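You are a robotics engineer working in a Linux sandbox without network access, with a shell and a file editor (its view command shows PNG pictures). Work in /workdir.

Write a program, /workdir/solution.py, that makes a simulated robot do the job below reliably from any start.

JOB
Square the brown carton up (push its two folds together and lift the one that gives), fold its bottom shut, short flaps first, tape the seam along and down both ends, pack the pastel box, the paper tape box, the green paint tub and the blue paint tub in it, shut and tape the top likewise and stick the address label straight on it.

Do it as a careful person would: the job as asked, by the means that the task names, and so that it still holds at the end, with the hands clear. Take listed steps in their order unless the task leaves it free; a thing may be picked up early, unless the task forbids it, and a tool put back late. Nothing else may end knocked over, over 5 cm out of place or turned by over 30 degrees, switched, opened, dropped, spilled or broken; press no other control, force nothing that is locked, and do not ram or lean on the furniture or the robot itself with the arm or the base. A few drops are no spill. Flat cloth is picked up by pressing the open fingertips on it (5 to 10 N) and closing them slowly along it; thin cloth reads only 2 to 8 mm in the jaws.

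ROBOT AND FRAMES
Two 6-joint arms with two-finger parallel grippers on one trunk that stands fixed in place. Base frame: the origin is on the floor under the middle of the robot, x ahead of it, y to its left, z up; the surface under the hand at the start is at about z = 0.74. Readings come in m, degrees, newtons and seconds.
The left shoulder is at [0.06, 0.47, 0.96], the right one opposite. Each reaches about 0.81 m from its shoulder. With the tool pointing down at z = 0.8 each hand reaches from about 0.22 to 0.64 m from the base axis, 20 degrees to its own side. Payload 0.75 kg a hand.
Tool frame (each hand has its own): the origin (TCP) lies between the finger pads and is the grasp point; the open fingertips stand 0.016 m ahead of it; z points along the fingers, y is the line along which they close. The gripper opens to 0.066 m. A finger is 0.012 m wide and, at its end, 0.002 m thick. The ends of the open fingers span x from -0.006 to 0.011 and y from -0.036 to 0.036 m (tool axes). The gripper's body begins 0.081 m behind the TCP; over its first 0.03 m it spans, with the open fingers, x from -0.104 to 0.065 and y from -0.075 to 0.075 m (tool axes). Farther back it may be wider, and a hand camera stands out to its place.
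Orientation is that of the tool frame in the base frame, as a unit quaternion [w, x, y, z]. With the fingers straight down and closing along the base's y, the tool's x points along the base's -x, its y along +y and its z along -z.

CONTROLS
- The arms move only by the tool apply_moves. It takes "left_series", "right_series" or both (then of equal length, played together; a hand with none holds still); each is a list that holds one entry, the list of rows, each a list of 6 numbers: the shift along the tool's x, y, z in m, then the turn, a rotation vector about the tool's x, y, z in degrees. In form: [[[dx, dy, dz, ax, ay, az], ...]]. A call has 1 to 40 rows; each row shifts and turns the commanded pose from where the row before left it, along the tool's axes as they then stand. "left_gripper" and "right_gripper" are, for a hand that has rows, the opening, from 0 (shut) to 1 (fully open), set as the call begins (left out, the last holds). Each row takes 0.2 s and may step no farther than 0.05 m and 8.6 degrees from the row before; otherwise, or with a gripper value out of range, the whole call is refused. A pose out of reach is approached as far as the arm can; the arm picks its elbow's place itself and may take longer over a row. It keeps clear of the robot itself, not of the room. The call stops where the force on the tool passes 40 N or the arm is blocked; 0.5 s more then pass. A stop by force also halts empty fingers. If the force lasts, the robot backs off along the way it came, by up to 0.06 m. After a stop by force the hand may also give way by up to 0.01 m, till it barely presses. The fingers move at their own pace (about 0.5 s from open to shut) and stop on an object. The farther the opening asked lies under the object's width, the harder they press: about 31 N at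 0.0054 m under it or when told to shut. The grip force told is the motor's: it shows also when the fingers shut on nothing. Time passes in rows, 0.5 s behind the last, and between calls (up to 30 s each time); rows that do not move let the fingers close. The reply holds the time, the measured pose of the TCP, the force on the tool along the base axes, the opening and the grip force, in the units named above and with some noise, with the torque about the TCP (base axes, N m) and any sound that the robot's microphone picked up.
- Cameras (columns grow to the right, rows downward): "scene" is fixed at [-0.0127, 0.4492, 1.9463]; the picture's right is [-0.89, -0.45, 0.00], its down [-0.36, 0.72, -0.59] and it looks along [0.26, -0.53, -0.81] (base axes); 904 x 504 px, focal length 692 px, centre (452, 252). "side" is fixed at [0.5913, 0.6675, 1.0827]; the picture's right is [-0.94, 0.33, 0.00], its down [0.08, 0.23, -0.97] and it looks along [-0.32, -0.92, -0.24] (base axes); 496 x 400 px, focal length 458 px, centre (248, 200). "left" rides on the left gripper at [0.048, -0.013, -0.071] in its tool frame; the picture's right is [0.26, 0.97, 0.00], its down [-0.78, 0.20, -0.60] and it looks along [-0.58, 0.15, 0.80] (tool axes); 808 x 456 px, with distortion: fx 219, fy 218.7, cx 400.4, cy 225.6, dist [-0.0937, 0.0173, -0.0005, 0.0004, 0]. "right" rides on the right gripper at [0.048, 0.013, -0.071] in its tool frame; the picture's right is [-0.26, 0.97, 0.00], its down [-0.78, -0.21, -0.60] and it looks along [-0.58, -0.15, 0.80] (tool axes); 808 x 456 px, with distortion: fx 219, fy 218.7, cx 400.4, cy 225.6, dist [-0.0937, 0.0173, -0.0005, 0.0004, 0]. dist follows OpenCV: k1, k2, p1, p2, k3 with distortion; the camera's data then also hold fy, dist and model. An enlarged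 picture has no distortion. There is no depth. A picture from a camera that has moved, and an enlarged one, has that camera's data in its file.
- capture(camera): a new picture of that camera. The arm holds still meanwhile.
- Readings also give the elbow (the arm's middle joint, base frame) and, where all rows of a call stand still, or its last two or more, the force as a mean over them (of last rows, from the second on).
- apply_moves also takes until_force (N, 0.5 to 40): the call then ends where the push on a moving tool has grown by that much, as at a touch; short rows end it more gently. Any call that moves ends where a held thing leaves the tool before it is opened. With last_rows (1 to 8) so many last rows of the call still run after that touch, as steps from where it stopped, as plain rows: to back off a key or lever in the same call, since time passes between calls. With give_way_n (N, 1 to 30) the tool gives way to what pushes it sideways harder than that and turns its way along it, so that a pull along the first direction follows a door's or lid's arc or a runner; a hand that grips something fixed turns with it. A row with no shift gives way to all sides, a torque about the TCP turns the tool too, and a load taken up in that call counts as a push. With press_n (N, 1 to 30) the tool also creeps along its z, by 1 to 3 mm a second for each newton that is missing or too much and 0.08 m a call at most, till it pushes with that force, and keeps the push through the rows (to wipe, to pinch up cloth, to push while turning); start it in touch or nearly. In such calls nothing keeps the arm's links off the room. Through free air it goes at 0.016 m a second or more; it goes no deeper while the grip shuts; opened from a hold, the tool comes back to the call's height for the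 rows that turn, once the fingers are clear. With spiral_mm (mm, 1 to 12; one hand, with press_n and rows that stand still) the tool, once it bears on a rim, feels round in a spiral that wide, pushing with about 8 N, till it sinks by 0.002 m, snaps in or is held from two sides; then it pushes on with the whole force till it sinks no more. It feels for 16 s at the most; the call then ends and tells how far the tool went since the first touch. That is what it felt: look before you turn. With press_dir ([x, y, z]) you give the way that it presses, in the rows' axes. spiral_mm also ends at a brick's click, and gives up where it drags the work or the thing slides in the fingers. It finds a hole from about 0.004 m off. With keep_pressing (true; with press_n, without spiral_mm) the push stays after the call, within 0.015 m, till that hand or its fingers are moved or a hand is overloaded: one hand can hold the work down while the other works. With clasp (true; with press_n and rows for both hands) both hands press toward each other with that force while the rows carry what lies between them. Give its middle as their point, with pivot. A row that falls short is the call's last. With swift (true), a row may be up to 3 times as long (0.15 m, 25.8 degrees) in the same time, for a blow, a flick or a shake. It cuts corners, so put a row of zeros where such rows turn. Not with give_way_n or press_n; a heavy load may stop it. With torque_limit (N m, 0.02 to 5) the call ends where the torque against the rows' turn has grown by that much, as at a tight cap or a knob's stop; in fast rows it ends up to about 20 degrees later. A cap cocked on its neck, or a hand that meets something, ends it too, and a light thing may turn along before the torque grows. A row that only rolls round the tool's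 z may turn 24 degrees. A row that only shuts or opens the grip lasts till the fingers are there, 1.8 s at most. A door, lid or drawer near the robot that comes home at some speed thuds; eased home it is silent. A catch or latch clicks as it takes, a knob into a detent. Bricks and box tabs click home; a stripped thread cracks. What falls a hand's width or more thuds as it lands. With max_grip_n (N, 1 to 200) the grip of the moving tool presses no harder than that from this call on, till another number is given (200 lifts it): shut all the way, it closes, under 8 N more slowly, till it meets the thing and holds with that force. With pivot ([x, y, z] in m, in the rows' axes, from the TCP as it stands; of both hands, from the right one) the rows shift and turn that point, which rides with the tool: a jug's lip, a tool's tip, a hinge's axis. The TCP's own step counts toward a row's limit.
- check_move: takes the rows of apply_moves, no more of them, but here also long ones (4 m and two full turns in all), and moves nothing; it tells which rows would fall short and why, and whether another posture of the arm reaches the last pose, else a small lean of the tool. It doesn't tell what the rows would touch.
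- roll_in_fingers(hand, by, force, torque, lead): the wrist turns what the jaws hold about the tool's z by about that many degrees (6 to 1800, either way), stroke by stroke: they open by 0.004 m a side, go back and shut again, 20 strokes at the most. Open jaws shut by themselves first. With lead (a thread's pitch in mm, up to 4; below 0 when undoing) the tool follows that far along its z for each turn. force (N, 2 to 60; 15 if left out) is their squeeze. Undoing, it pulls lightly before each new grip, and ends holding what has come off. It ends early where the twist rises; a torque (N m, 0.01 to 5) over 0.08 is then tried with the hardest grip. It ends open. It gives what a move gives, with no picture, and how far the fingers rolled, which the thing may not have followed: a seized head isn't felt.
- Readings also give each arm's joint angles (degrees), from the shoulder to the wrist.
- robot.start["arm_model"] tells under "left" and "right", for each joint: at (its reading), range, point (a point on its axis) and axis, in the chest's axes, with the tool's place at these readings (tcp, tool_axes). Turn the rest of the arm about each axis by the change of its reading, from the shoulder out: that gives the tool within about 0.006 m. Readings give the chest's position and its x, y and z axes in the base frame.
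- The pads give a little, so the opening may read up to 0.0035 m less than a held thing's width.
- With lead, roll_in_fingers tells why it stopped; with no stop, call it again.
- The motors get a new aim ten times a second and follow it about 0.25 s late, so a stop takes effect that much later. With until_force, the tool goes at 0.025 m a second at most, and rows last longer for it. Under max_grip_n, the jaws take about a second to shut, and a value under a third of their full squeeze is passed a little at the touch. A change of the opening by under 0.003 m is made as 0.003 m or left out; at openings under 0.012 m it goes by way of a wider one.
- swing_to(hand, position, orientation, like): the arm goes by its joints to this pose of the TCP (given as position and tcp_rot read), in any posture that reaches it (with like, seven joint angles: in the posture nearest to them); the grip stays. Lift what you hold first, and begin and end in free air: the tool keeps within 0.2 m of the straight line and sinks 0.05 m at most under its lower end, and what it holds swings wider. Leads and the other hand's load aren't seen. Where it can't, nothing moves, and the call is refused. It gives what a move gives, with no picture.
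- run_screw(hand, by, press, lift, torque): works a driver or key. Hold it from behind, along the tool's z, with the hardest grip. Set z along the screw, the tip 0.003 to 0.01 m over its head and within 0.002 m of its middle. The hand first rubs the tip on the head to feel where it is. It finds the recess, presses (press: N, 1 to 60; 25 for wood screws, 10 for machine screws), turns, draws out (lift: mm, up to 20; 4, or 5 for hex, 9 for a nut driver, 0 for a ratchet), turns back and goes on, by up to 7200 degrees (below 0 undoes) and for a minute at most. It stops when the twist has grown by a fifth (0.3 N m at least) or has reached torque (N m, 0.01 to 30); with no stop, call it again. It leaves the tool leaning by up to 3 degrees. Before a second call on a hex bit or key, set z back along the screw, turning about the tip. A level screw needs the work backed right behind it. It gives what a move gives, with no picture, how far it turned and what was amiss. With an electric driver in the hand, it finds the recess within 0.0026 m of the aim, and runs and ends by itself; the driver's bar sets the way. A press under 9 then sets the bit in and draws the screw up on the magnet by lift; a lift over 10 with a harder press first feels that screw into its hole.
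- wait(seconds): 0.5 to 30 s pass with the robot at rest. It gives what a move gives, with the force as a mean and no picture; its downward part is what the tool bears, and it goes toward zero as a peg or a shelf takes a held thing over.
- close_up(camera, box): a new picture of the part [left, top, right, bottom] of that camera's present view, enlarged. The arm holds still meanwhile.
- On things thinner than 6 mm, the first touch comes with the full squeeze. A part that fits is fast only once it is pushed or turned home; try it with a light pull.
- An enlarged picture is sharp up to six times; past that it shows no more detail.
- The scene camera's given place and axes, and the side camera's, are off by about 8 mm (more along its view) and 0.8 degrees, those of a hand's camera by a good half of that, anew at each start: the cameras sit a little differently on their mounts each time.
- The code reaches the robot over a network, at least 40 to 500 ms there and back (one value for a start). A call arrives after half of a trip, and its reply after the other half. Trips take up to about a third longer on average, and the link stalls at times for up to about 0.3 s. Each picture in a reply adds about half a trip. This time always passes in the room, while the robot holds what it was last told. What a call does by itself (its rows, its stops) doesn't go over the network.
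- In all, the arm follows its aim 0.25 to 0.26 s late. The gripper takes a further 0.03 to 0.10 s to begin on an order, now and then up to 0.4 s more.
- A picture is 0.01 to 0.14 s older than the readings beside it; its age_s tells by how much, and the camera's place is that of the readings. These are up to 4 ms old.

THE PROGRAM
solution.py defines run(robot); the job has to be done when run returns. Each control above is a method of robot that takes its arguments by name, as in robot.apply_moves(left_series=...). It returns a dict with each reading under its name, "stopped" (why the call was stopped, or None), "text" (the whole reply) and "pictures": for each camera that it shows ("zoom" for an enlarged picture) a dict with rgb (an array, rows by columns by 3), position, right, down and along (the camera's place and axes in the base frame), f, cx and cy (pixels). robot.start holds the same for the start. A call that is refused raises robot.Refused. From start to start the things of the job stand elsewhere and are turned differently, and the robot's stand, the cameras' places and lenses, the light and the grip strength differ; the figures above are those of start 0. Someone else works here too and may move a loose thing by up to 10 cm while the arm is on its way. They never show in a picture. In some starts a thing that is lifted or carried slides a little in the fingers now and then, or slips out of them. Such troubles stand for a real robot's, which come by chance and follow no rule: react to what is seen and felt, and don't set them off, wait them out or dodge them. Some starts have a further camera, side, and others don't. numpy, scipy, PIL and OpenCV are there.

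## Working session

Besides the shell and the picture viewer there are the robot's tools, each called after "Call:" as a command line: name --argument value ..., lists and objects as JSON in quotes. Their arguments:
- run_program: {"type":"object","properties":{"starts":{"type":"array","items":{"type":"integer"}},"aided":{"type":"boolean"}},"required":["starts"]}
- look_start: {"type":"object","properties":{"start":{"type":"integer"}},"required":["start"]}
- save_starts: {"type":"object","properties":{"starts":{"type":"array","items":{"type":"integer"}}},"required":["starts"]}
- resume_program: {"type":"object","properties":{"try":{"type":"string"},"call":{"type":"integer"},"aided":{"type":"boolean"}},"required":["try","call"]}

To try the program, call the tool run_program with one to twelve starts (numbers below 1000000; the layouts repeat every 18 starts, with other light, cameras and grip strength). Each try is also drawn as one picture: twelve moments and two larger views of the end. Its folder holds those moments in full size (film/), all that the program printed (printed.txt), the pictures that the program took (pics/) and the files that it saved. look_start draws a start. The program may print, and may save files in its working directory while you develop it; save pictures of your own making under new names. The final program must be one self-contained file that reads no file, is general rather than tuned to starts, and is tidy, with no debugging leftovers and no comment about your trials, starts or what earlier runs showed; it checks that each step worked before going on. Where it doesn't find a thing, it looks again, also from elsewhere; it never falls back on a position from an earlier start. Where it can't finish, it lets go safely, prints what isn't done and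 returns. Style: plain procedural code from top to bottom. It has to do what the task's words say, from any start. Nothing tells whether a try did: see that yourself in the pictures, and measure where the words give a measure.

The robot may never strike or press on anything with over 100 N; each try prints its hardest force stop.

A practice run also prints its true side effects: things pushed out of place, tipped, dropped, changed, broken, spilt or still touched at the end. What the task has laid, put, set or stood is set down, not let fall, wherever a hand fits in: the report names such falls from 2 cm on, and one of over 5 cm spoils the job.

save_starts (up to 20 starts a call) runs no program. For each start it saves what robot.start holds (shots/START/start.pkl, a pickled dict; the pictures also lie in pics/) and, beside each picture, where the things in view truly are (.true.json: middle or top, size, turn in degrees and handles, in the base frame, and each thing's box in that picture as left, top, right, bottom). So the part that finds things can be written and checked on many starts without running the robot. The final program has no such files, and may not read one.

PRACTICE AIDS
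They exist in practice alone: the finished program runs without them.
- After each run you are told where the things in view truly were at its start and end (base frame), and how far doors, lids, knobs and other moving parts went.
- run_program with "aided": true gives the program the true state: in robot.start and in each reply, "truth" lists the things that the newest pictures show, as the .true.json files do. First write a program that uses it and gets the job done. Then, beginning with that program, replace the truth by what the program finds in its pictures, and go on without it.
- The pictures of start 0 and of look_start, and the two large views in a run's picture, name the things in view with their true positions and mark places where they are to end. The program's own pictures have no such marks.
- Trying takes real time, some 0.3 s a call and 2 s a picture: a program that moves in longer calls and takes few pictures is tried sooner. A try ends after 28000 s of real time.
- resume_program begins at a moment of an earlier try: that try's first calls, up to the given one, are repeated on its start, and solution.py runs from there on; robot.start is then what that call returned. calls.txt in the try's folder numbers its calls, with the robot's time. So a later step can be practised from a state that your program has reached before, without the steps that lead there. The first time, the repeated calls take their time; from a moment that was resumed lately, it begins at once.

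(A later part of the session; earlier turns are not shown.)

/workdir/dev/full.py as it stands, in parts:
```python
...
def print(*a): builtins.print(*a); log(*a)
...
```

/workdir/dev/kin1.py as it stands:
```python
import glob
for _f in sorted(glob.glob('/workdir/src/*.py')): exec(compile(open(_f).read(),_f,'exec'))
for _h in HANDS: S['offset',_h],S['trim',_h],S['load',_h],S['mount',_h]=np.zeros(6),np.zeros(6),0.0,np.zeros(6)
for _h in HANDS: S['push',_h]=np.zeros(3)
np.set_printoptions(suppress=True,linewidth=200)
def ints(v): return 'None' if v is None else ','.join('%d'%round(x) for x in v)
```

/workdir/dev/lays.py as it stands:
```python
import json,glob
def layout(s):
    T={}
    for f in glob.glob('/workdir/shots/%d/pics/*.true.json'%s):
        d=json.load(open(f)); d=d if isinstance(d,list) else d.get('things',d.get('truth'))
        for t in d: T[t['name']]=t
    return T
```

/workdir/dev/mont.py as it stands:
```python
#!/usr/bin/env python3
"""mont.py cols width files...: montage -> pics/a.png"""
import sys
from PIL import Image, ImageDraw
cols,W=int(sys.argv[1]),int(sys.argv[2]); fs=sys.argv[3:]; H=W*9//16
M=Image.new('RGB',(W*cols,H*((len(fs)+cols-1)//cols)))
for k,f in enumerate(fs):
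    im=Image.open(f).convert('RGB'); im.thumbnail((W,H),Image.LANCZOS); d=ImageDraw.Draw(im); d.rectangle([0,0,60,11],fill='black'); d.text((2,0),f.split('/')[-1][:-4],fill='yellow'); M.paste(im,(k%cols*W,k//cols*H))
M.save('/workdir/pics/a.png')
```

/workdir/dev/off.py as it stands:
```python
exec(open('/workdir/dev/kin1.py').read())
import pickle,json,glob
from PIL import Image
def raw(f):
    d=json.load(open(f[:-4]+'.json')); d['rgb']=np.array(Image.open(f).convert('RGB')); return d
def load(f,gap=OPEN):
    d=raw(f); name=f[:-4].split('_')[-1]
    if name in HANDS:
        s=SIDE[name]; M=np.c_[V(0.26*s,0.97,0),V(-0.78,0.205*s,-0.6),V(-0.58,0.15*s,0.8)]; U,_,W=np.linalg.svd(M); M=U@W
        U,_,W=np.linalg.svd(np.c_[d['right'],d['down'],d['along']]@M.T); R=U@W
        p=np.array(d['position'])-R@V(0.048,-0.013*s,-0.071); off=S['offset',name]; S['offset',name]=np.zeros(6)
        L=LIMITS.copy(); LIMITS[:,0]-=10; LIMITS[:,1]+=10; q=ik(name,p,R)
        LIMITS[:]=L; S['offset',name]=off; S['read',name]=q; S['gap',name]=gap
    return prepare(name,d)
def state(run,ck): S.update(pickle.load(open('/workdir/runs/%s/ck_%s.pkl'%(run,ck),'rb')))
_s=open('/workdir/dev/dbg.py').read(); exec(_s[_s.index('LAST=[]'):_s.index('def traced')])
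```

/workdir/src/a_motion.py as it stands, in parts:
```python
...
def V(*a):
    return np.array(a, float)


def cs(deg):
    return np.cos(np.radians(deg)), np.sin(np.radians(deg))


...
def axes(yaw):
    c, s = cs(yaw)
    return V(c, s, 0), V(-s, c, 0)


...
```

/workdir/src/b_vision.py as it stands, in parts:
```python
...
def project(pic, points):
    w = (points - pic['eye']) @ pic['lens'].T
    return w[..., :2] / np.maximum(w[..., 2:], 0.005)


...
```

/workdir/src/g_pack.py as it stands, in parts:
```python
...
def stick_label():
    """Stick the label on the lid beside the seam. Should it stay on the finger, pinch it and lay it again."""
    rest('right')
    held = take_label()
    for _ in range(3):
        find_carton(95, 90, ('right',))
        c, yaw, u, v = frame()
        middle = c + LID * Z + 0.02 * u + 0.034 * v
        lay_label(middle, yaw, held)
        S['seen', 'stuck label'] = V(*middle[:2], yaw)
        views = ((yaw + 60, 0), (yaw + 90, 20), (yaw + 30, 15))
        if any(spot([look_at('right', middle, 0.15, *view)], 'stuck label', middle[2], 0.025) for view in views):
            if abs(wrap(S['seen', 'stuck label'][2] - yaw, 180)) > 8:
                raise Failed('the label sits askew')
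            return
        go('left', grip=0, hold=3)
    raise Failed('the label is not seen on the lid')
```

View /workdir/pics/a.png

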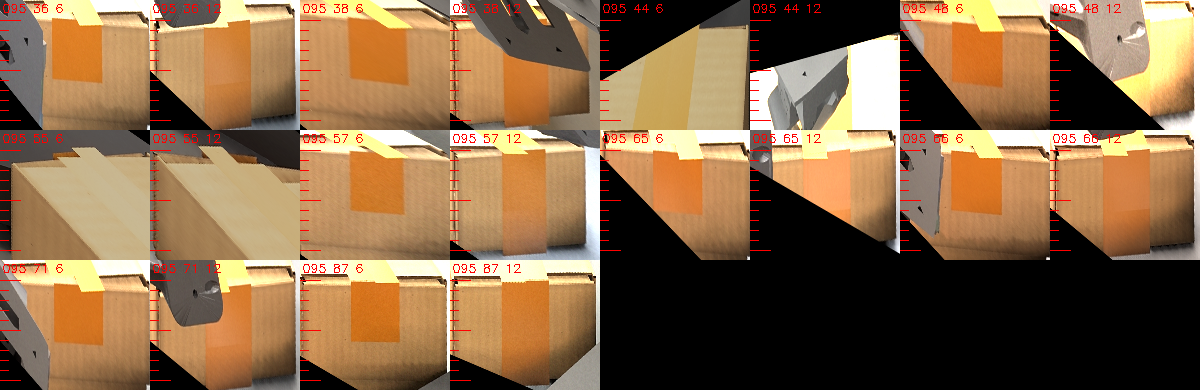

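View /workdir/runs/095_start36/film.png

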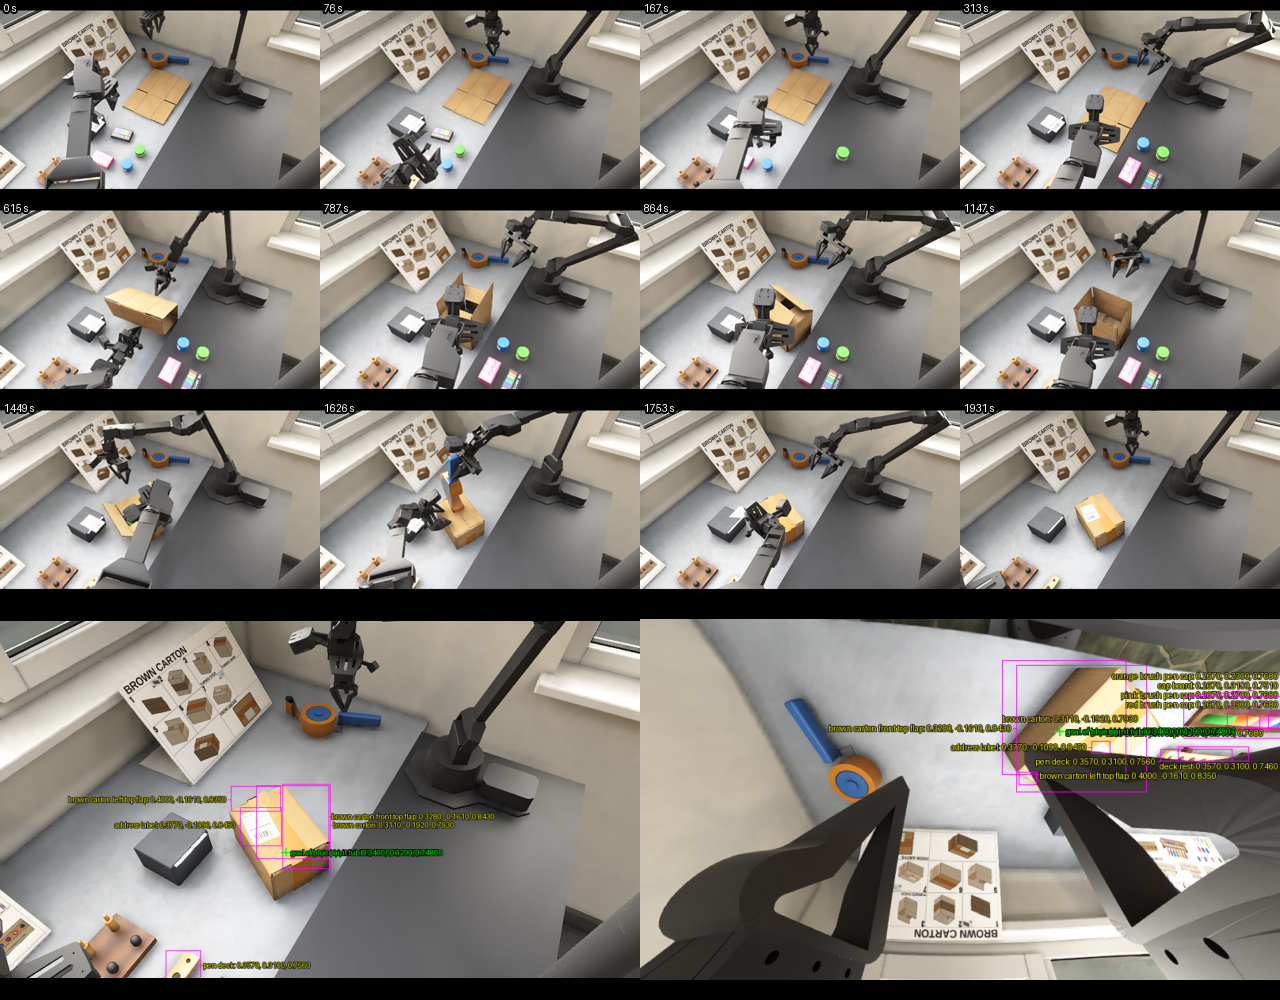

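```bash
cd /workdir && ls pics | head -40; python3 - <<'E'
import cv2,glob
im=cv2.imread('runs/095_start36/film/11_1931s.png'); print(im.shape)
E
```

```text
a.png
all_scene.png
fit_0000_t.png
maps.png
scenes0.png
scenes1.png
scenes2.png
t.png
(400, 640, 3)
```

```bash
cd /workdir && python3 - <<'E'
exec(open('/workdir/dev/off.py').read())
import glob
state('095_start48','1')
best=None
c=V(0.682,-0.358,0.873)
fs=sorted(glob.glob('runs/095_start48/pics/*_right.png'))
sc=[]
for f in fs:
    try: pic=load(f)
    except Exception as e: continue
    w=(c-pic['eye'])@pic['lens'].T
    if w[2]>0.05: sc.append((np.hypot(w[0],w[1])/w[2]+w[2],f,project(pic,c[None])[0],w[2]))
sc.sort(key=lambda a:a[0])
ims=[]
for s,f,uv,d in sc[:2]:
    print(s,f,uv,d); im=cv2.imread(f); x,y=uv.astype(int); im=im[max(0,y-130):y+130,max(0,x-150):x+150]; ims.append(cv2.resize(im,(690,600),interpolation=cv2.INTER_CUBIC))
cv2.imwrite('pics/a.png',np.hstack(ims))
E
```

```text
134.26359889240766 runs/095_start48/pics/615_right.png [-130.01086496   33.0566559 ] 0.11604018429662134
254.8719074702984 runs/095_start48/pics/635_right.png [  28.17829174 -253.08054206] 0.2274948190779369
```

View /workdir/pics/a.png

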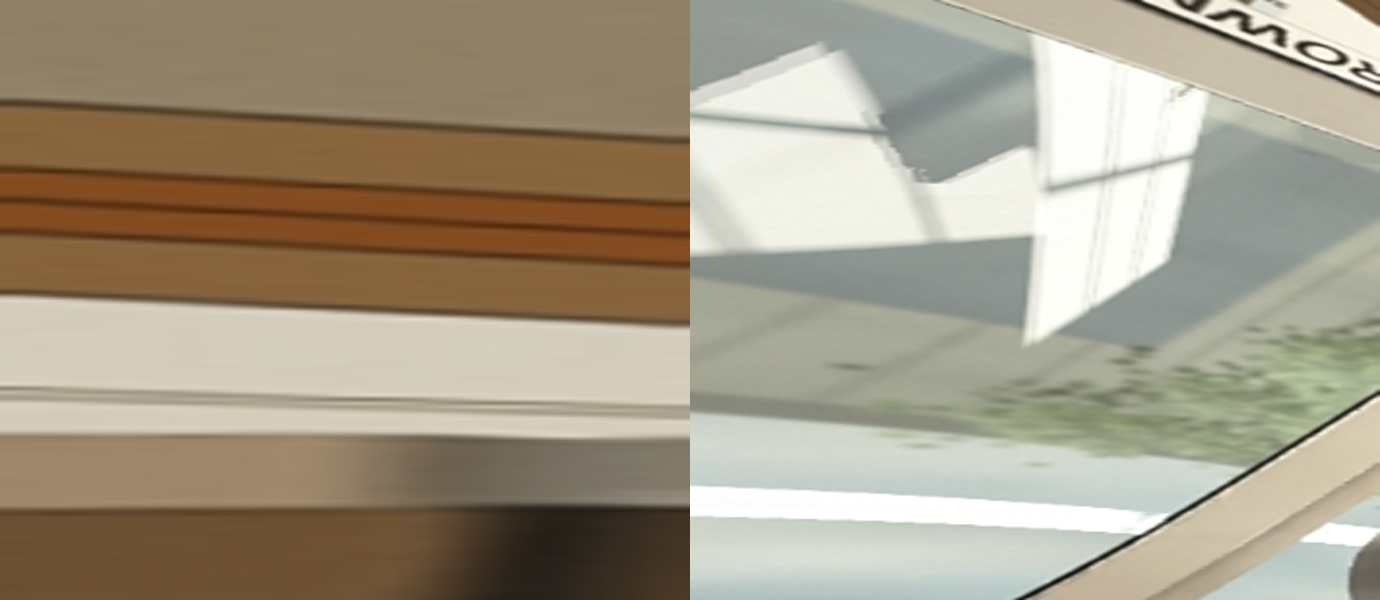

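```bash
cd /workdir && python3 - <<'E'
exec(open('/workdir/dev/off.py').read())
import glob
state('095_start48','1')
c=V(0.682,-0.358,0.873)
sc=[]
for f in sorted(glob.glob('runs/095_start48/pics/*_right.png')):
    try: pic=load(f)
    except Exception as e: continue
    d=np.linalg.norm(c-pic['eye']); w=(c-pic['eye'])@pic['lens'].T; uv=project(pic,c[None])[0]
    if w[2]>0.1 and 100<uv[0]<700 and 70<uv[1]<400: sc.append((d,f,pic))
sc.sort(key=lambda a:a[0]); ims=[]
n=axes(-92+90)[0]; side=axes(-92)[0]; up=cs(25)[0]*Z+cs(25)[1]*n
a,b=np.meshgrid(np.arange(-0.17,0.17,0.0005),np.arange(-0.17,0.17,0.0005))
for d,f,pic in sc[:2]:
    print(d,f); ims.append(np.clip(cv2.remap(pic['rgb'],np.float32(project(pic,c+a[...,None]*side-b[...,None]*up)),None,cv2.INTER_CUBIC),0,255).astype(np.uint8))
cv2.imwrite('pics/a.png',np.hstack(ims)[...,::-1])
E
```

```text
0.35408915108000766 runs/095_start48/pics/000_right.png
0.45750480109241787 runs/095_start48/pics/053_right.png
```

View /workdir/pics/a.png

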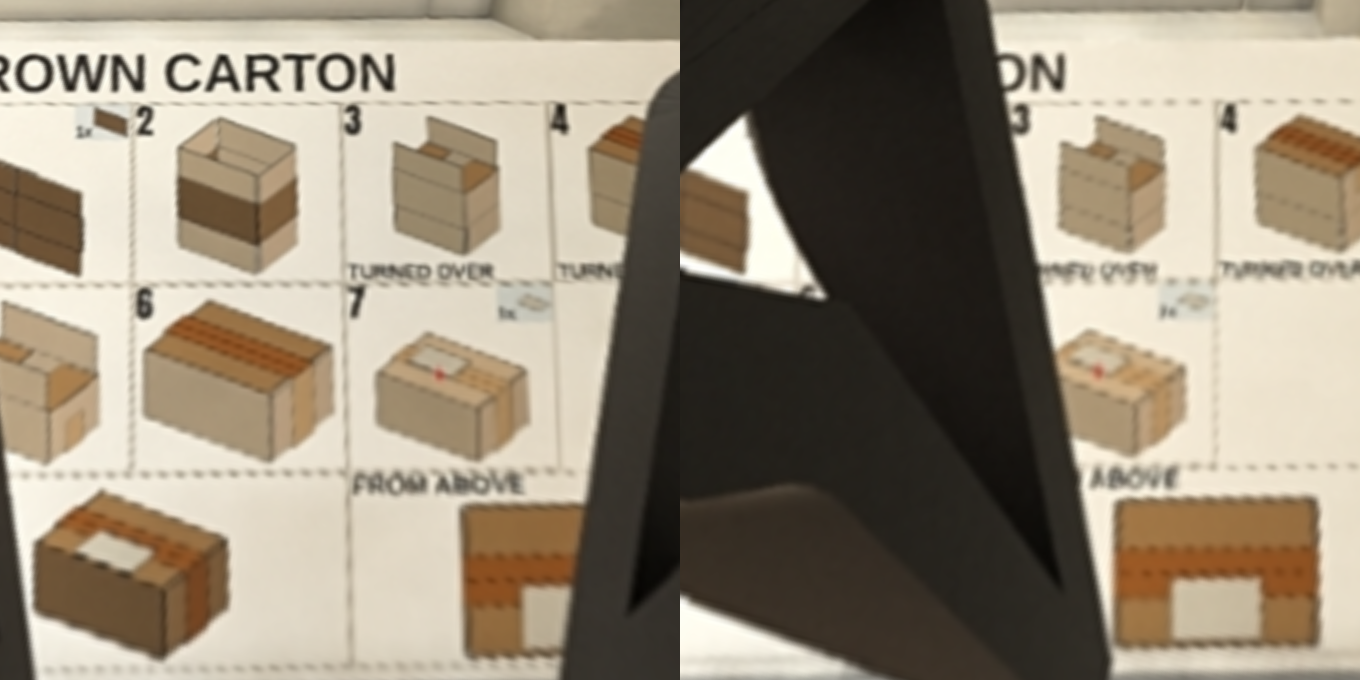

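```bash
cd /workdir && for r in 36 38 71 44 55; do grep -h "label\|== 11" runs/095_start$r/log.txt | tail -6 | cut -c1-170; echo; done; cp src/g_pack.py /tmp/g.py; sed -i 's/middle = c + LID \* Z + 0.02 \* u + 0.034 \* v/middle = c + LID * Z + 0.033 * v/' src/g_pack.py; python3 dev/t21.py | tail -22 | cut -c1-150
```

```text
== 11 stick the label on
 643   label off 421,1,945 yaw -91.0 tilt 31 [0.923, 0.968] in tool 15,-4,48 on box 7,156,153 29 gap 0.40 lag -1,1,-3
 685   match stuck label 0.03 338,-105,154 
 687   match stuck label 0.07 338,-92,150 
 689   match stuck label 0.15 385,-148,130 
 735   label end 377,-109,845 yaw -124.0 tilt 0 [0.844, 0.845] in tool -233,-416,202 on box 22,39,53 -4 gap 65.50 lag -1,1,-2

== 11 stick the label on
 689   label off 523,54,950 yaw -61.0 tilt 30 [0.929, 0.971] in tool 8,-4,47 on box 70,254,158 59 gap 0.00 lag 1,0,1
 734   label end 376,-114,845 yaw -121.0 tilt 1 [0.844, 0.845] in tool -229,-428,198 on box 26,36,53 -2 gap 66.00 lag 0,3,-2

== 11 stick the label on
 625   label off 489,1,950 yaw -83.0 tilt 30 [0.929, 0.972] in tool 13,-6,40 on box 67,182,158 35 gap 0.00 lag 1,0,0
 673   label end 373,-99,845 yaw -120.0 tilt 0 [0.844, 0.845] in tool -226,-405,205 on box 12,39,53 -2 gap 65.90 lag -2,0,-3

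== 11 stick the label on
 570   match address label 0.62 514,156,-126 err -3,0,1
 581   label off 447,205,946 yaw -127.0 tilt 30 [0.925, 0.968] in tool -3,-4,47 on box -73,342,154 -7 gap 0.30 lag -2,0,-3
 628   label end 379,-109,845 yaw -120.0 tilt 0 [0.844, 0.845] in tool -235,-415,203 on box 24,35,53 -0 gap 65.90 lag -2,1,-1

== 11 stick the label on
 606   match address label 0.63 487,77,-82 err -5,4,1
 608   match address label 0.62 488,78,-82 err -4,5,1
 617   label off 409,63,946 yaw -82.0 tilt 30 [0.924, 0.968] in tool 11,-4,50 on box -29,202,154 35 gap 0.20 lag -2,0,-2
 665   label end 377,-110,845 yaw -117.0 tilt 0 [0.844, 0.845] in tool -245,-397,217 on box 24,34,53 1 gap 65.50 lag -2,-5,1

label 0        l str 570 lim q2 21 q5 14 jump 10 z 777 f 2 box 3 | r str 528 lim q3 30 q5 45 jump 9 z 842 box 4
label 1        l str 521 lim q2 28 q5 11 jump 10 z 777 f 2 box 15 | r str 528 lim q3 30 q5 45 jump 9 z 842 box 4
label 2        l str 586 lim q2 13 q5 11 jump 12 z 777 f 2 | r str 528 lim q3 30 q5 45 jump 9 z 842 box 4
label 3        l str 536 lim q4 18 q5 31 jump 10 z 780 kit -6 pil -3 f 6 | r str 528 lim q3 30 q5 45 jump 9 z 842 box 4
label 4        l str 542 lim q2 25 q5 14 jump 8 z 777 f 2 box 15 | r str 528 lim q3 30 q5 45 jump 9 z 842 box 4
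label 5        l str 498 lim q2 29 q5 20 jump 7 z 779 kit -7 pil 15 f 3 | r str 528 lim q3 30 q5 45 jump 9 z 842 box 4
label 6        l str 529 lim q2 26 q5 17 jump 8 z 778 kit 14 f 2 | r str 528 lim q3 30 q5 45 jump 9 z 842 box 4
label 7        l str 572 lim q2 20 q5 11 jump 10 z 777 f 2 box 17 | r str 528 lim q3 30 q5 45 jump 9 z 842 box 4
label 8        l str 557 lim q4 15 q5 29 jump 10 z 778 kit -8 pil 2 f 5 | r str 528 lim q3 30 q5 45 jump 9 z 842 box 4
label 9        l str 538 lim q2 26 q5 16 jump 9 z 778 kit 0 pil 0 f 2 | r str 528 lim q3 30 q5 45 jump 9 z 842 box 4
label 10       l str 585 lim q2 17 q5 11 jump 13 z 777 f 2 | r str 528 lim q3 30 q5 45 jump 9 z 842 box 4
label 11       l str 526 lim q2 27 q5 11 jump 10 z 777 f 2 box 10 | r str 528 lim q3 30 q5 45 jump 9 z 842 box 4
label 12       l str 502 lim q2 29 q5 24 jump 7 z 779 kit 12 f 3 | r str 528 lim q3 30 q5 45 jump 9 z 842 box 4
label 13       l str 525 lim q2 29 q5 31 jump 8 z 781 kit 13 f 5 | r str 528 lim q3 30 q5 45 jump 9 z 842 box 4
label 14       l str 552 lim q2 23 q5 23 jump 10 z 779 f 3 | r str 528 lim q3 30 q5 45 jump 9 z 842 box 4
label 15       l str 588 lim q2 18 q5 11 jump 13 z 777 f 2 box 7 | r str 528 lim q3 30 q5 45 jump 9 z 842 box 4
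label 16       l str 527 lim q2 27 q5 11 jump 10 z 777 f 2 | r str 528 lim q3 30 q5 45 jump 9 z 842 box 4
label 17       l str 589 lim q2 16 q5 11 jump 14 z 777 f 2 box 10 | r str 528 lim q3 30 q5 45 jump 9 z 842 box 4
0 179,177,182,61,41,38,38,41,29,27,27,24,47,99,98,89,90,90,89,81,83,83,81,76,78,78,76,67,66,66,67,90,318
3 127,118,127,53,37,31,31,37,24,22,22,18,40,97,96,86,88,88,86,79,81,81,79,74,76,76,74,67,66,66,67,56,273
7 184,182,187,63,41,38,38,41,28,27,27,24,47,99,98,89,90,90,89,81,83,83,81,76,78,78,76,67,66,66,67,92,321
11 184,182,187,63,41,38,38,41,28,27,27,24,47,99,98,89,90,90,89,81,83,83,81,76,78,78,76,67,66,66,67,92,321
```

```bash
cd /workdir && cat src/b_vision.py
```

```text
# ------------------------------------------------------------------ seeing

FINGER = [(0.017, (-0.007, 0.012), (-0.001, 0.004)), (-0.03, (-0.022, 0.016), (0, 0.028)), (-0.065, (-0.05, 0.01), (0, 0.04))]


def finger(side, gap):
    """Points along the edges of a finger, in tool axes."""
    rings = np.array([[V(x, side * (gap / 2 + y), z) for x in xs for y in ys] for z, xs, ys in FINGER])
    return np.linspace(rings[:-1], rings[1:], 6).reshape(-1, 3)


def prepare(name, raw):
    """A picture without its distortion, with the readings that place its camera."""
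    rgb = raw['rgb']
    K = np.array([[raw['f'], 0, raw['cx']], [0, raw.get('fy', raw['f']), raw['cy']], [0, 0, 1]])
    if 'dist' in raw:
        plain = K + np.array([[0, 0, 44], [0, 0, 24], [0, 0, 0]])
        size = rgb.shape[1] + 88, rgb.shape[0] + 48
        maps = cv2.initUndistortRectifyMap(K, np.array(raw['dist'], float), None, plain, size, cv2.CV_32FC1)
        rgb, K = cv2.remap(rgb, *maps, cv2.INTER_CUBIC), plain
    pic = dict(name=name, rgb=cv2.GaussianBlur(rgb.astype(np.float32), (0, 0), 0.6), K=K, q=S.get(('read', name)),
               told=(np.array(raw['position']), np.c_[raw['right'], raw['down'], raw['along']]))
    place(pic)
    free = np.uint8(rgb.max(2) > 0)
    if name in HANDS:
        p, R = fk(name, joints(name))
        for s in (-1, 1):
            paint(free, project(pic, finger(s, S['gap', name]) @ R.T + p), 0)
    pic['free'] = cv2.erode(free, np.ones((5, 5))).astype(np.float32)
    return pic


def place(pic):
    """Put the camera where the calibration says that it truly is."""
    name, (eye, M) = pic['name'], pic['told']
    mount = S.get(('mount', name), np.zeros(6))
    p, R, p1, R1 = 0, np.eye(3), 0, np.eye(3)
    if name in HANDS:
        (p, R), (p1, R1) = fk(name, pic['q']), fk(name, pic['q'] + S['offset', name])
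    pic['eye'] = p1 + R1 @ (R.T @ (eye - p) + mount[3:] / 1000)
    pic['lens'] = pic['K'] @ (R1 @ turned(mount[:3]) @ R.T @ M).T
    return pic


def picture(name):
    return prepare(name, call('capture', camera=name)['pictures'][name])


def project(pic, points):
    w = (points - pic['eye']) @ pic['lens'].T
    return w[..., :2] / np.maximum(w[..., 2:], 0.005)


def paint(image, corners, value):
    cv2.fillConvexPoly(image, np.int32(cv2.convexHull(np.float32(np.clip(corners, -20000, 20000))) * 8), value, shift=3)


def sample(image, uv, order=1):
    return map_coordinates(image, [uv[..., 1], uv[..., 0]], order=order, cval=np.nan)


def grid(low, high, z, cell):
    x, y = np.meshgrid(np.arange(low[0], high[0], cell), np.arange(low[1], high[1], cell))
    return np.dstack([x, y, np.full_like(x, z)])


def balance(pics):
    """Take the colour cast of a camera from the grey table."""
    points = grid((0.25, -0.5), (0.6, 0.2), TABLE, 0.005)
    rgb = np.vstack([np.stack([sample(p['rgb'][..., k], project(p, points)).ravel() for k in range(3)], 1) for p in pics])
    rgb = rgb[(rgb.min(1) > 70) & (rgb.max(1) < 250)]
    tint = np.log(rgb / rgb.mean(1, keepdims=True))
    middle = np.zeros(3)
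    for width in (0.3, 0.2, 0.12, 0.08):
        middle = np.median(tint[np.abs(tint - middle).max(1) < width], 0)
    S['white', pics[0]['name']] = np.exp(middle).astype(np.float32)


def paper(rgb):
    """How near each pixel comes to the whitest thing round it, with fine print left out."""
    white = cv2.morphologyEx(rgb.min(2), cv2.MORPH_CLOSE, np.ones((5, 5)))
    return 3 * white / (cv2.dilate(white, np.ones((81, 81))) + 1) - 2


def shade(pic, kind):
    """How much each pixel has of a colour, from 0 to 1."""
    if kind not in pic:
        white = S['white', pic['name']]
        r, g, b = np.minimum(pic['rgb'] / white, 250 / white.max()).transpose(2, 0, 1)
        total = r + g + b + 40
        pic[kind] = np.clip({
            'tan': lambda: (r - b) / np.where(r < 249 / white.max(), 0.2 * total, 25),
            'green': lambda: (g - np.maximum(r, b)) / total / 0.15,
            'blue': lambda: (b - r - np.maximum(g - b, 0)) / total / 0.1,
            'pink': lambda: (np.minimum(r, b) - g - 6) / 14,
            'pale': lambda: 1.2 - (r - b) / total / 0.12,
            'paper': lambda: paper(pic['rgb']),
            'light': lambda: (total - 40) / 765,
            'bright': lambda: (total - 430) / 170,
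            'bright green': lambda: np.minimum((total - 430) / 170, (np.minimum(g - b, 2 * (g - r) + 20) - 10) / 20),
            'bright blue': lambda: np.minimum((total - 430) / 170, (np.minimum(b - g, b - r) + 30) / 15),
        }[kind](), 0, 1)
    return pic[kind]


def solid(corner, a, b, c, step=0.01):
    """Points along the edges of a block, and the edges' directions."""
    points, ways = [], []
    for d, e, f in ((a, b, c), (b, c, a), (c, a, b)):
        size = np.linalg.norm(d)
        n = int(size / step + 0.37)
        line = corner + np.outer(np.arange(n) + 0.5, d) / max(n, 1)
        points += [line, line + e, line + f, line + e + f]
        ways.append(np.tile(d / size, (4 * n, 1)))
    return np.vstack(points), np.vstack(ways), corner + np.array(list(np.ndindex(2, 2, 2))) @ np.array([a, b, c])


def drum(middle, radius, half):
    """The same for an upright cylinder."""
    ring = np.array([V(*cs(angle), 0) for angle in range(0, 360, 5)])
    rims = np.vstack([middle + radius * ring + z * Z for z in (-half, half)])
    sides = np.vstack([middle + radius * ring[::2] + z * Z for z in np.linspace(-half, half, 7)[1:-1]])
    return np.vstack([rims, sides]), np.vstack([np.cross(Z, ring)] * 2 + [np.tile(Z, (len(sides), 1))]), rims


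def carton(shear, low=(0, 0, 0, 0), high=(0, 0, 0, 0)):
    """Walls and flaps about the carton's middle, x along the seam. The flaps go round from the long one at -y; 90 is shut."""
    e = V(*cs(shear), 0)
    folds = [-0.1 * X - 0.07 * e, 0.1 * X - 0.07 * e, 0.1 * X + 0.07 * e, -0.1 * X + 0.07 * e]
    parts = []
    for k in range(4):
        a, side = folds[k], folds[(k + 1) % 4] - folds[k]
        size = 0.14 if k % 2 else 0.2
        out, half = np.cross(side / size, Z), 0.047 if k % 2 else 0.0505
        parts.append(solid(a - half * Z, side, 2 * half * Z, 0.0036 * out))
        for s, angles in ((-1, low), (1, high)):
            co, si = cs(angles[k])
            face = co * out + s * si * Z
            parts.append(solid(a + 0.0025 * side / size + s * half * Z + 0.0018 * (out - face), side * (1 - 0.005 / size),
                               0.0703 * (s * co * Z - si * out), 0.0036 * face))
    return parts


def posed(parts, p, R):
    return [(points @ R.T + p, ways @ R.T, corners @ R.T + p) for points, ways, corners in parts]


def edges(pic, parts, kind, reach):
    """Which points of a model make its outline, the picture's edge nearest to each, and the way across that edge."""
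    points, ways = [np.vstack([part[k] for part in parts]) for k in (0, 1)]
    cover = np.zeros(pic['rgb'].shape[:2], np.uint8)
    for part in parts:
        paint(cover, project(pic, part[2]), 1)
    cover = cover.astype(np.float32)
    uv = project(pic, points)
    out = (project(pic, points + 0.001 * ways) - uv)[:, ::-1] * V(1, -1)
    out /= np.linalg.norm(out, axis=1, keepdims=True) + 1e-9
    out[sample(cover, uv + 2 * out) > sample(cover, uv - 2 * out)] *= -1
    free = (sample(cover, uv + 1.5 * out) < 0.5) & (sample(cover, uv + 5 * out) < 0.5) & (sample(cover, uv - 2 * out) > 0.5)
    which = np.flatnonzero(free & (sample(pic['free'], uv) > 0.5) & ((points - pic['eye']) @ pic['lens'][2] > 0.02))
    uv, out = uv[which], out[which]
    steps = np.arange(-reach - 3, reach + 3.1, 0.5)
    line = uv[:, None] + steps[:, None] * out[:, None]
    colour, light = sample(shade(pic, kind), line), sample(shade(pic, 'light'), line)
    n = len(steps) - 12
    fall = np.nan_to_num(sum(colour[:, k:k + n] - colour[:, k + 7:k + 7 + n] for k in range(6)) / 6)
    fall *= (light[:, 12:] > 0.55 * light[:, :-12]) & (light[:, 12:] > 0.2)
    best = np.clip((fall * (1 - 0.3 * np.abs(steps[6:-6]) / reach)).argmax(1), 1, n - 2)
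    a, b, c = [fall[np.arange(len(uv)), best + k] for k in (-1, 0, 1)]
    off = steps[best + 6] + 0.5 * np.clip((a - c) / (2 * (a - 2 * b + c) - 1e-9), -0.5, 0.5)
    found = b > 0.25
    hidden = (sample(pic['rgb'].min(2), uv - 3 * out) > 243) | (sample(shade(pic, 'light'), uv + 4 * out) < 0.2)
    return which[found], (uv + off[:, None] * out)[found], out[found], np.sum(found | ~hidden)


def fit(pics, model, x, spread, kind, reaches):
    """Fit the outline of model(x) to the pictures, heeding stray edges little; gives x and the share of the outline that agrees."""
    first, spread = np.array(x, float), np.array(spread, float)

    def misses(z, seen, prior=True):
        parts = model(first + z * spread)
        points = np.vstack([part[0] for part in parts])
        return np.concatenate([((project(pic, points[which]) - at) * out).sum(1)
                               for pic, (which, at, out, _) in zip(pics, seen)] + [z] * prior)

    def loss(square):
        prior = np.arange(len(square)) >= len(square) - len(first)
        return np.where(prior, [square, 1 + 0 * square, 0 * square], [np.log1p(square), 1 / (1 + square), -1 / (1 + square) ** 2])

    z = np.zeros(len(first))
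    for reach in reaches:
        parts = model(first + z * spread)
        seen = [edges(pic, parts, kind, reach) for pic in pics]
        z = least_squares(misses, z, args=(seen,), loss=loss, f_scale=max(0.7, reach / 5), max_nfev=8).x
    return first + z * spread, np.sum(np.abs(misses(z, seen, False)) < 1.5) / max(40, sum(s[3] for s in seen))


def from_above(pics, kind, points):
    """A colour over a level grid, as the mean of the pictures that show each cell."""
    total, weight = 0, 0.3
    for pic in pics:
        uv = np.float32(project(pic, points))
        free = cv2.remap(pic['free'], uv, None, cv2.INTER_LINEAR)
        total = total + free * cv2.remap(shade(pic, kind), uv, None, cv2.INTER_LINEAR)
        weight = weight + free
    return total / weight


def match(pics, name, base, low, high, yaws, cell):
    """How well, where and how turned a thing's top fits best, when it stands at the height base."""
    pattern, size, height = TOPS[name][:3]
    patterns = [pattern] + ([GLARING[name]] if base == STAND and name in GLARING else [])
    points = grid(V(*low) - size, V(*high) + size, base + height, cell)
    n = int(size / cell)
    x, y = np.meshgrid(*[np.arange(-n, n + 1) * cell] * 2)
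    maps = {kind: from_above(pics, kind, points) for pattern in patterns for kind, _, _ in pattern(x, y)}
    best = -1, None
    for pattern, yaw in product(patterns, yaws):
        co, si = cs(yaw)
        scores = []
        for kind, inside, beside in pattern(co * x + si * y, co * y - si * x):
            inside = np.clip(0.5 - inside / cell, 0, 1)
            beside = np.clip(0.5 - beside / cell, 0, 1) * (1 - inside)
            scores.append(cv2.matchTemplate(maps[kind], np.float32(inside / inside.sum() - beside / beside.sum()), cv2.TM_CCORR))
        score = np.prod(np.maximum(scores, 0), 0) ** (1 / len(scores))
        score *= (points[n:-n, n:-n, 0] < STAND_EDGE - 0.01) | (base != STAND)
        i, j = np.unravel_index(score.argmax(), score.shape)
        if score[i, j] > best[0]:
            best = score[i, j], V(*points[i + n, j + n, :2], yaw)
    return best


def oblong(x, y, length, width):
    """The distance from an oblong's outline, below zero inside."""
    return np.maximum(np.abs(x) - length / 2, np.abs(y) - width / 2)


def patch(kind, distance, rim):
    """A shape that has more of a colour than the rim round it."""
    return kind, distance, distance - rim


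def pastel_top(x, y):
    bars = lambda first, count: oblong(x + 0.038 - 0.0095 * (first + count / 2), y + 0.009, 0.0095 * count, 0.026)
    return [patch('tan', bars(0, 3), 0.008), patch('green', bars(3, 1), 0.008), patch('blue', bars(4, 3), 0.008)]


def gun_top(x, y):
    roll, handle = np.hypot(x - 0.037, y - 0.010), oblong(x + 0.088, y + 0.015, 0.13, 0.022)
    return [patch('tan', np.abs(roll - 0.0455) - 0.0075, 0.01), patch('blue', roll - 0.037, 0.012), patch('blue', handle, 0.012)]


def label_top(x, y):
    """The label on its dark feeder, with the strip of backing that shows to either side."""
    sides = [('paper', oblong(x - s * 0.018, y - 0.016, 0.024, 0.058), oblong(x - s * 0.041, y - 0.03, 0.022, 0.086)) for s in (-1, 1)]
    return sides + [('paper', oblong(x, y - 0.033, 0.06, 0.024), oblong(x, y - 0.062, 0.06, 0.034)),
                    ('paper', oblong(abs(x) - 0.038, y + 0.018, 0.016, 0.01), oblong(abs(x) - 0.038, y + 0.003, 0.016, 0.02))]


def tape_box_top(x, y, kind='pink'):
    d = oblong(x, y, 0.085, 0.048)
    return [(kind, np.maximum(d, -d - 0.005), np.maximum(-d, d - 0.007))]


# For each thing: the pattern of its top, that pattern's radius and height, the yaws to try and the least good score.
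TOPS = {
    'flat carton': (lambda x, y: [patch('tan', oblong(x - 0.07, y, 0.34, 0.24), 0.04)], 0.33, 0.008, range(-180, 0, 5), 0.4),
    'carton': (lambda x, y: [patch('tan', oblong(x, y, 0.24, 0.18), 0.08)], 0.21, 0.0, range(-110, 30, 10), 0.2),
    'pastel box': (pastel_top, 0.056, 0.02, range(0, 360, 10), 0.16),
    'paper tape box': (tape_box_top, 0.06, 0.03, range(0, 180, 8), 0.25),
    'green paint tub': (lambda x, y: [patch('green', np.hypot(x, y) - 0.022, 0.008)], 0.032, 0.041, [0], 0.35),
    'blue paint tub': (lambda x, y: [patch('blue', np.hypot(x, y) - 0.022, 0.008)], 0.032, 0.041, [0], 0.35),
    'tape gun': (gun_top, 0.17, 0.05, range(-60, 300, 5), 0.3),
    'address label': (label_top, 0.095, 0.075, range(-150, -29, 6), 0.42),
    'stuck label': (lambda x, y: [patch('pale', oblong(x, y, 0.09, 0.06), 0.006)], 0.065, 0.0, range(0, 180, 6), 0.25),
}
# On the dark stand the cameras may overexpose a top, so that little is left of its colour.
GLARING = {
    'paper tape box': lambda x, y: tape_box_top(x, y, 'bright'),
    'green paint tub': lambda x, y: [patch('bright green', np.hypot(x, y) - 0.022, 0.008)],
    'blue paint tub': lambda x, y: [patch('bright blue', np.hypot(x, y) - 0.022, 0.008)],
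}


def spot(pics, name, base=TABLE, span=0.12):
    """Look for a thing round its last known place; where it is seen, that place is brought up to date."""
    yaws, least = TOPS[name][3:]
    near = S['seen', name][:2]
    at = match(pics, name, base, near - span, near + span, yaws, 0.003)[1]
    score, at = match(pics, name, base, at[:2] - 0.008, at[:2] + 0.008, at[2] + np.arange(-8, 9) if len(yaws) > 1 else yaws, 0.001)
    if score > least:
        S['seen', name] = at
    return score > least


def lying(x, y, yaw, shear, parts=None):
    """The carton lying on a long wall whose middle is at x, y."""
    u, v = axes(yaw)
    co, si = cs(shear)
    return posed(parts or carton(shear), V(x, y, TABLE + 0.0036) + 0.07 * (co * u + si * Z), np.c_[u, Z, -v])


def spot_flat(pics, yaws):
    return match(pics, 'flat carton', TABLE, (0.15, -0.45), (0.6, 0.05), yaws, 0.006)[1]


def slits(pics, at):
    """How clearly the dark slits between the upper flaps show, if the flat carton lies this way round."""
    points = grid((0.032, 0.06), (0.049, 0.115), 0.012, 0.002)
    points = np.vstack([points, points * V(1, -1, 1)]) @ rot(Z, at[2]).T + V(*at[:2], TABLE)
    return np.ptp(from_above(pics, 'light', points).mean(0))


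def calibrate(pics):
    """Find the joints' offsets and the cameras' mounts from many views of the flat carton, and its place too."""
    for name in HANDS + ('scene',):
        balance([pic for pic in pics if pic['name'] == name])
    flat = carton(2)

    def model(x):
        S['offset', 'left'], S['mount', 'left'], S['offset', 'right'], S['mount', 'right'], S['mount', 'scene'] = x[3:].reshape(5, 6)
        for pic in pics:
            place(pic)
        return lying(*x[:3], 2, flat)

    spread = [0.05, 0.05, 10] + ([3] * 6 + [0.4] * 3 + [5] * 3) * 2 + [0.8] * 3 + [10] * 3
    start = spot_flat(pics, TOPS['flat carton'][3])
    for _ in range(2):
        x, share = fit(pics, model, np.r_[start, np.zeros(30)], spread, 'tan', (40, 30, 20, 12, 7, 4, 3))
        model(x)
        start = V(*(x[:2] + 0.14 * axes(x[2])[0][:2]), x[2] + 180)
        if slits(pics, x) > slits(pics, start):
            break
    return x[:3], share
```

```bash
cd /workdir && sed -n '/== 11/,$p' runs/095_start36/log.txt | cut -c1-200; sed -n '655,690p' runs/095_start36/calls.txt | cut -c1-160; rm -f pics/a.png; python3 dev/mont.py 2 640 runs/095_start36/pics/{698_left,740_right,744_right,749_scene}.png
```

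```text
== 11 stick the label on
 643   label off 421,1,945 yaw -91.0 tilt 31 [0.923, 0.968] in tool 15,-4,48 on box 7,156,153 29 gap 0.40 lag -1,1,-3
 646   fit 0.68 339,-132 -29.9 93.9 86.4 81.4
 646 see_carton 95 90 -> [86.381, 81.359]
 685   match stuck label 0.03 338,-105,154 
 687   match stuck label 0.07 338,-92,150 
 689   match stuck label 0.15 385,-148,130 
 693   fit 0.70 339,-132 -29.7 94.1 94.4 83.0
 693 see_carton 95 90 -> [94.363, 82.957]
       B  343,-127,792 yaw 151 tilt 90 lw 87.2 | B l90 r? f? b90 | T l97 r98 f90 b90
MARK 12 729 t 1916
 735   label end 377,-109,845 yaw -124.0 tilt 0 [0.844, 0.845] in tool -233,-416,202 on box 22,39,53 -4 gap 65.50 lag -1,1,-2
       T pastel box 402,-142,757 yaw 62.0 tilt 0 [0.747, 0.767]
       T paper tape box 346,-113,759 yaw 62.0 tilt 0 [0.743, 0.774]
       T green paint tub 358,-93,794 yaw 164.0 tilt 0 [0.773, 0.815]
       T blue paint tub 336,-133,794 yaw 26.0 tilt 0 [0.774, 0.815]
END call 735 t 1930
655 1772.7 s apply_moves
656 1774.6 s apply_moves
657 1776.4 s apply_moves
658 1778.2 s apply_moves
659 1779.7 s apply_moves
660 1781.5 s apply_moves
661 1783.4 s apply_moves
662 1785.5 s apply_moves
663 1788.0 s apply_moves
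664 1790.6 s apply_moves
665 1792.3 s apply_moves
666 1793.7 s apply_moves
667 1795.6 s apply_moves
668 1797.5 s apply_moves
669 1799.1 s apply_moves
670 1800.6 s apply_moves
671 1802.4 s apply_moves
672 1804.3 s apply_moves
673 1806.0 s apply_moves
674 1807.4 s apply_moves
675 1809.3 s apply_moves
676 1811.2 s apply_moves
677 1812.8 s apply_moves
678 1814.3 s apply_moves
679 1816.2 s apply_moves
680 1818.0 s apply_moves
681 1819.7 s apply_moves
682 1821.9 s apply_moves
683 1824.8 s apply_moves
684 1827.7 s apply_moves
685 1827.9 s capture
686 1830.5 s apply_moves
687 1830.6 s capture
688 1834.4 s apply_moves
689 1834.6 s capture
690 1841.6 s apply_moves
```

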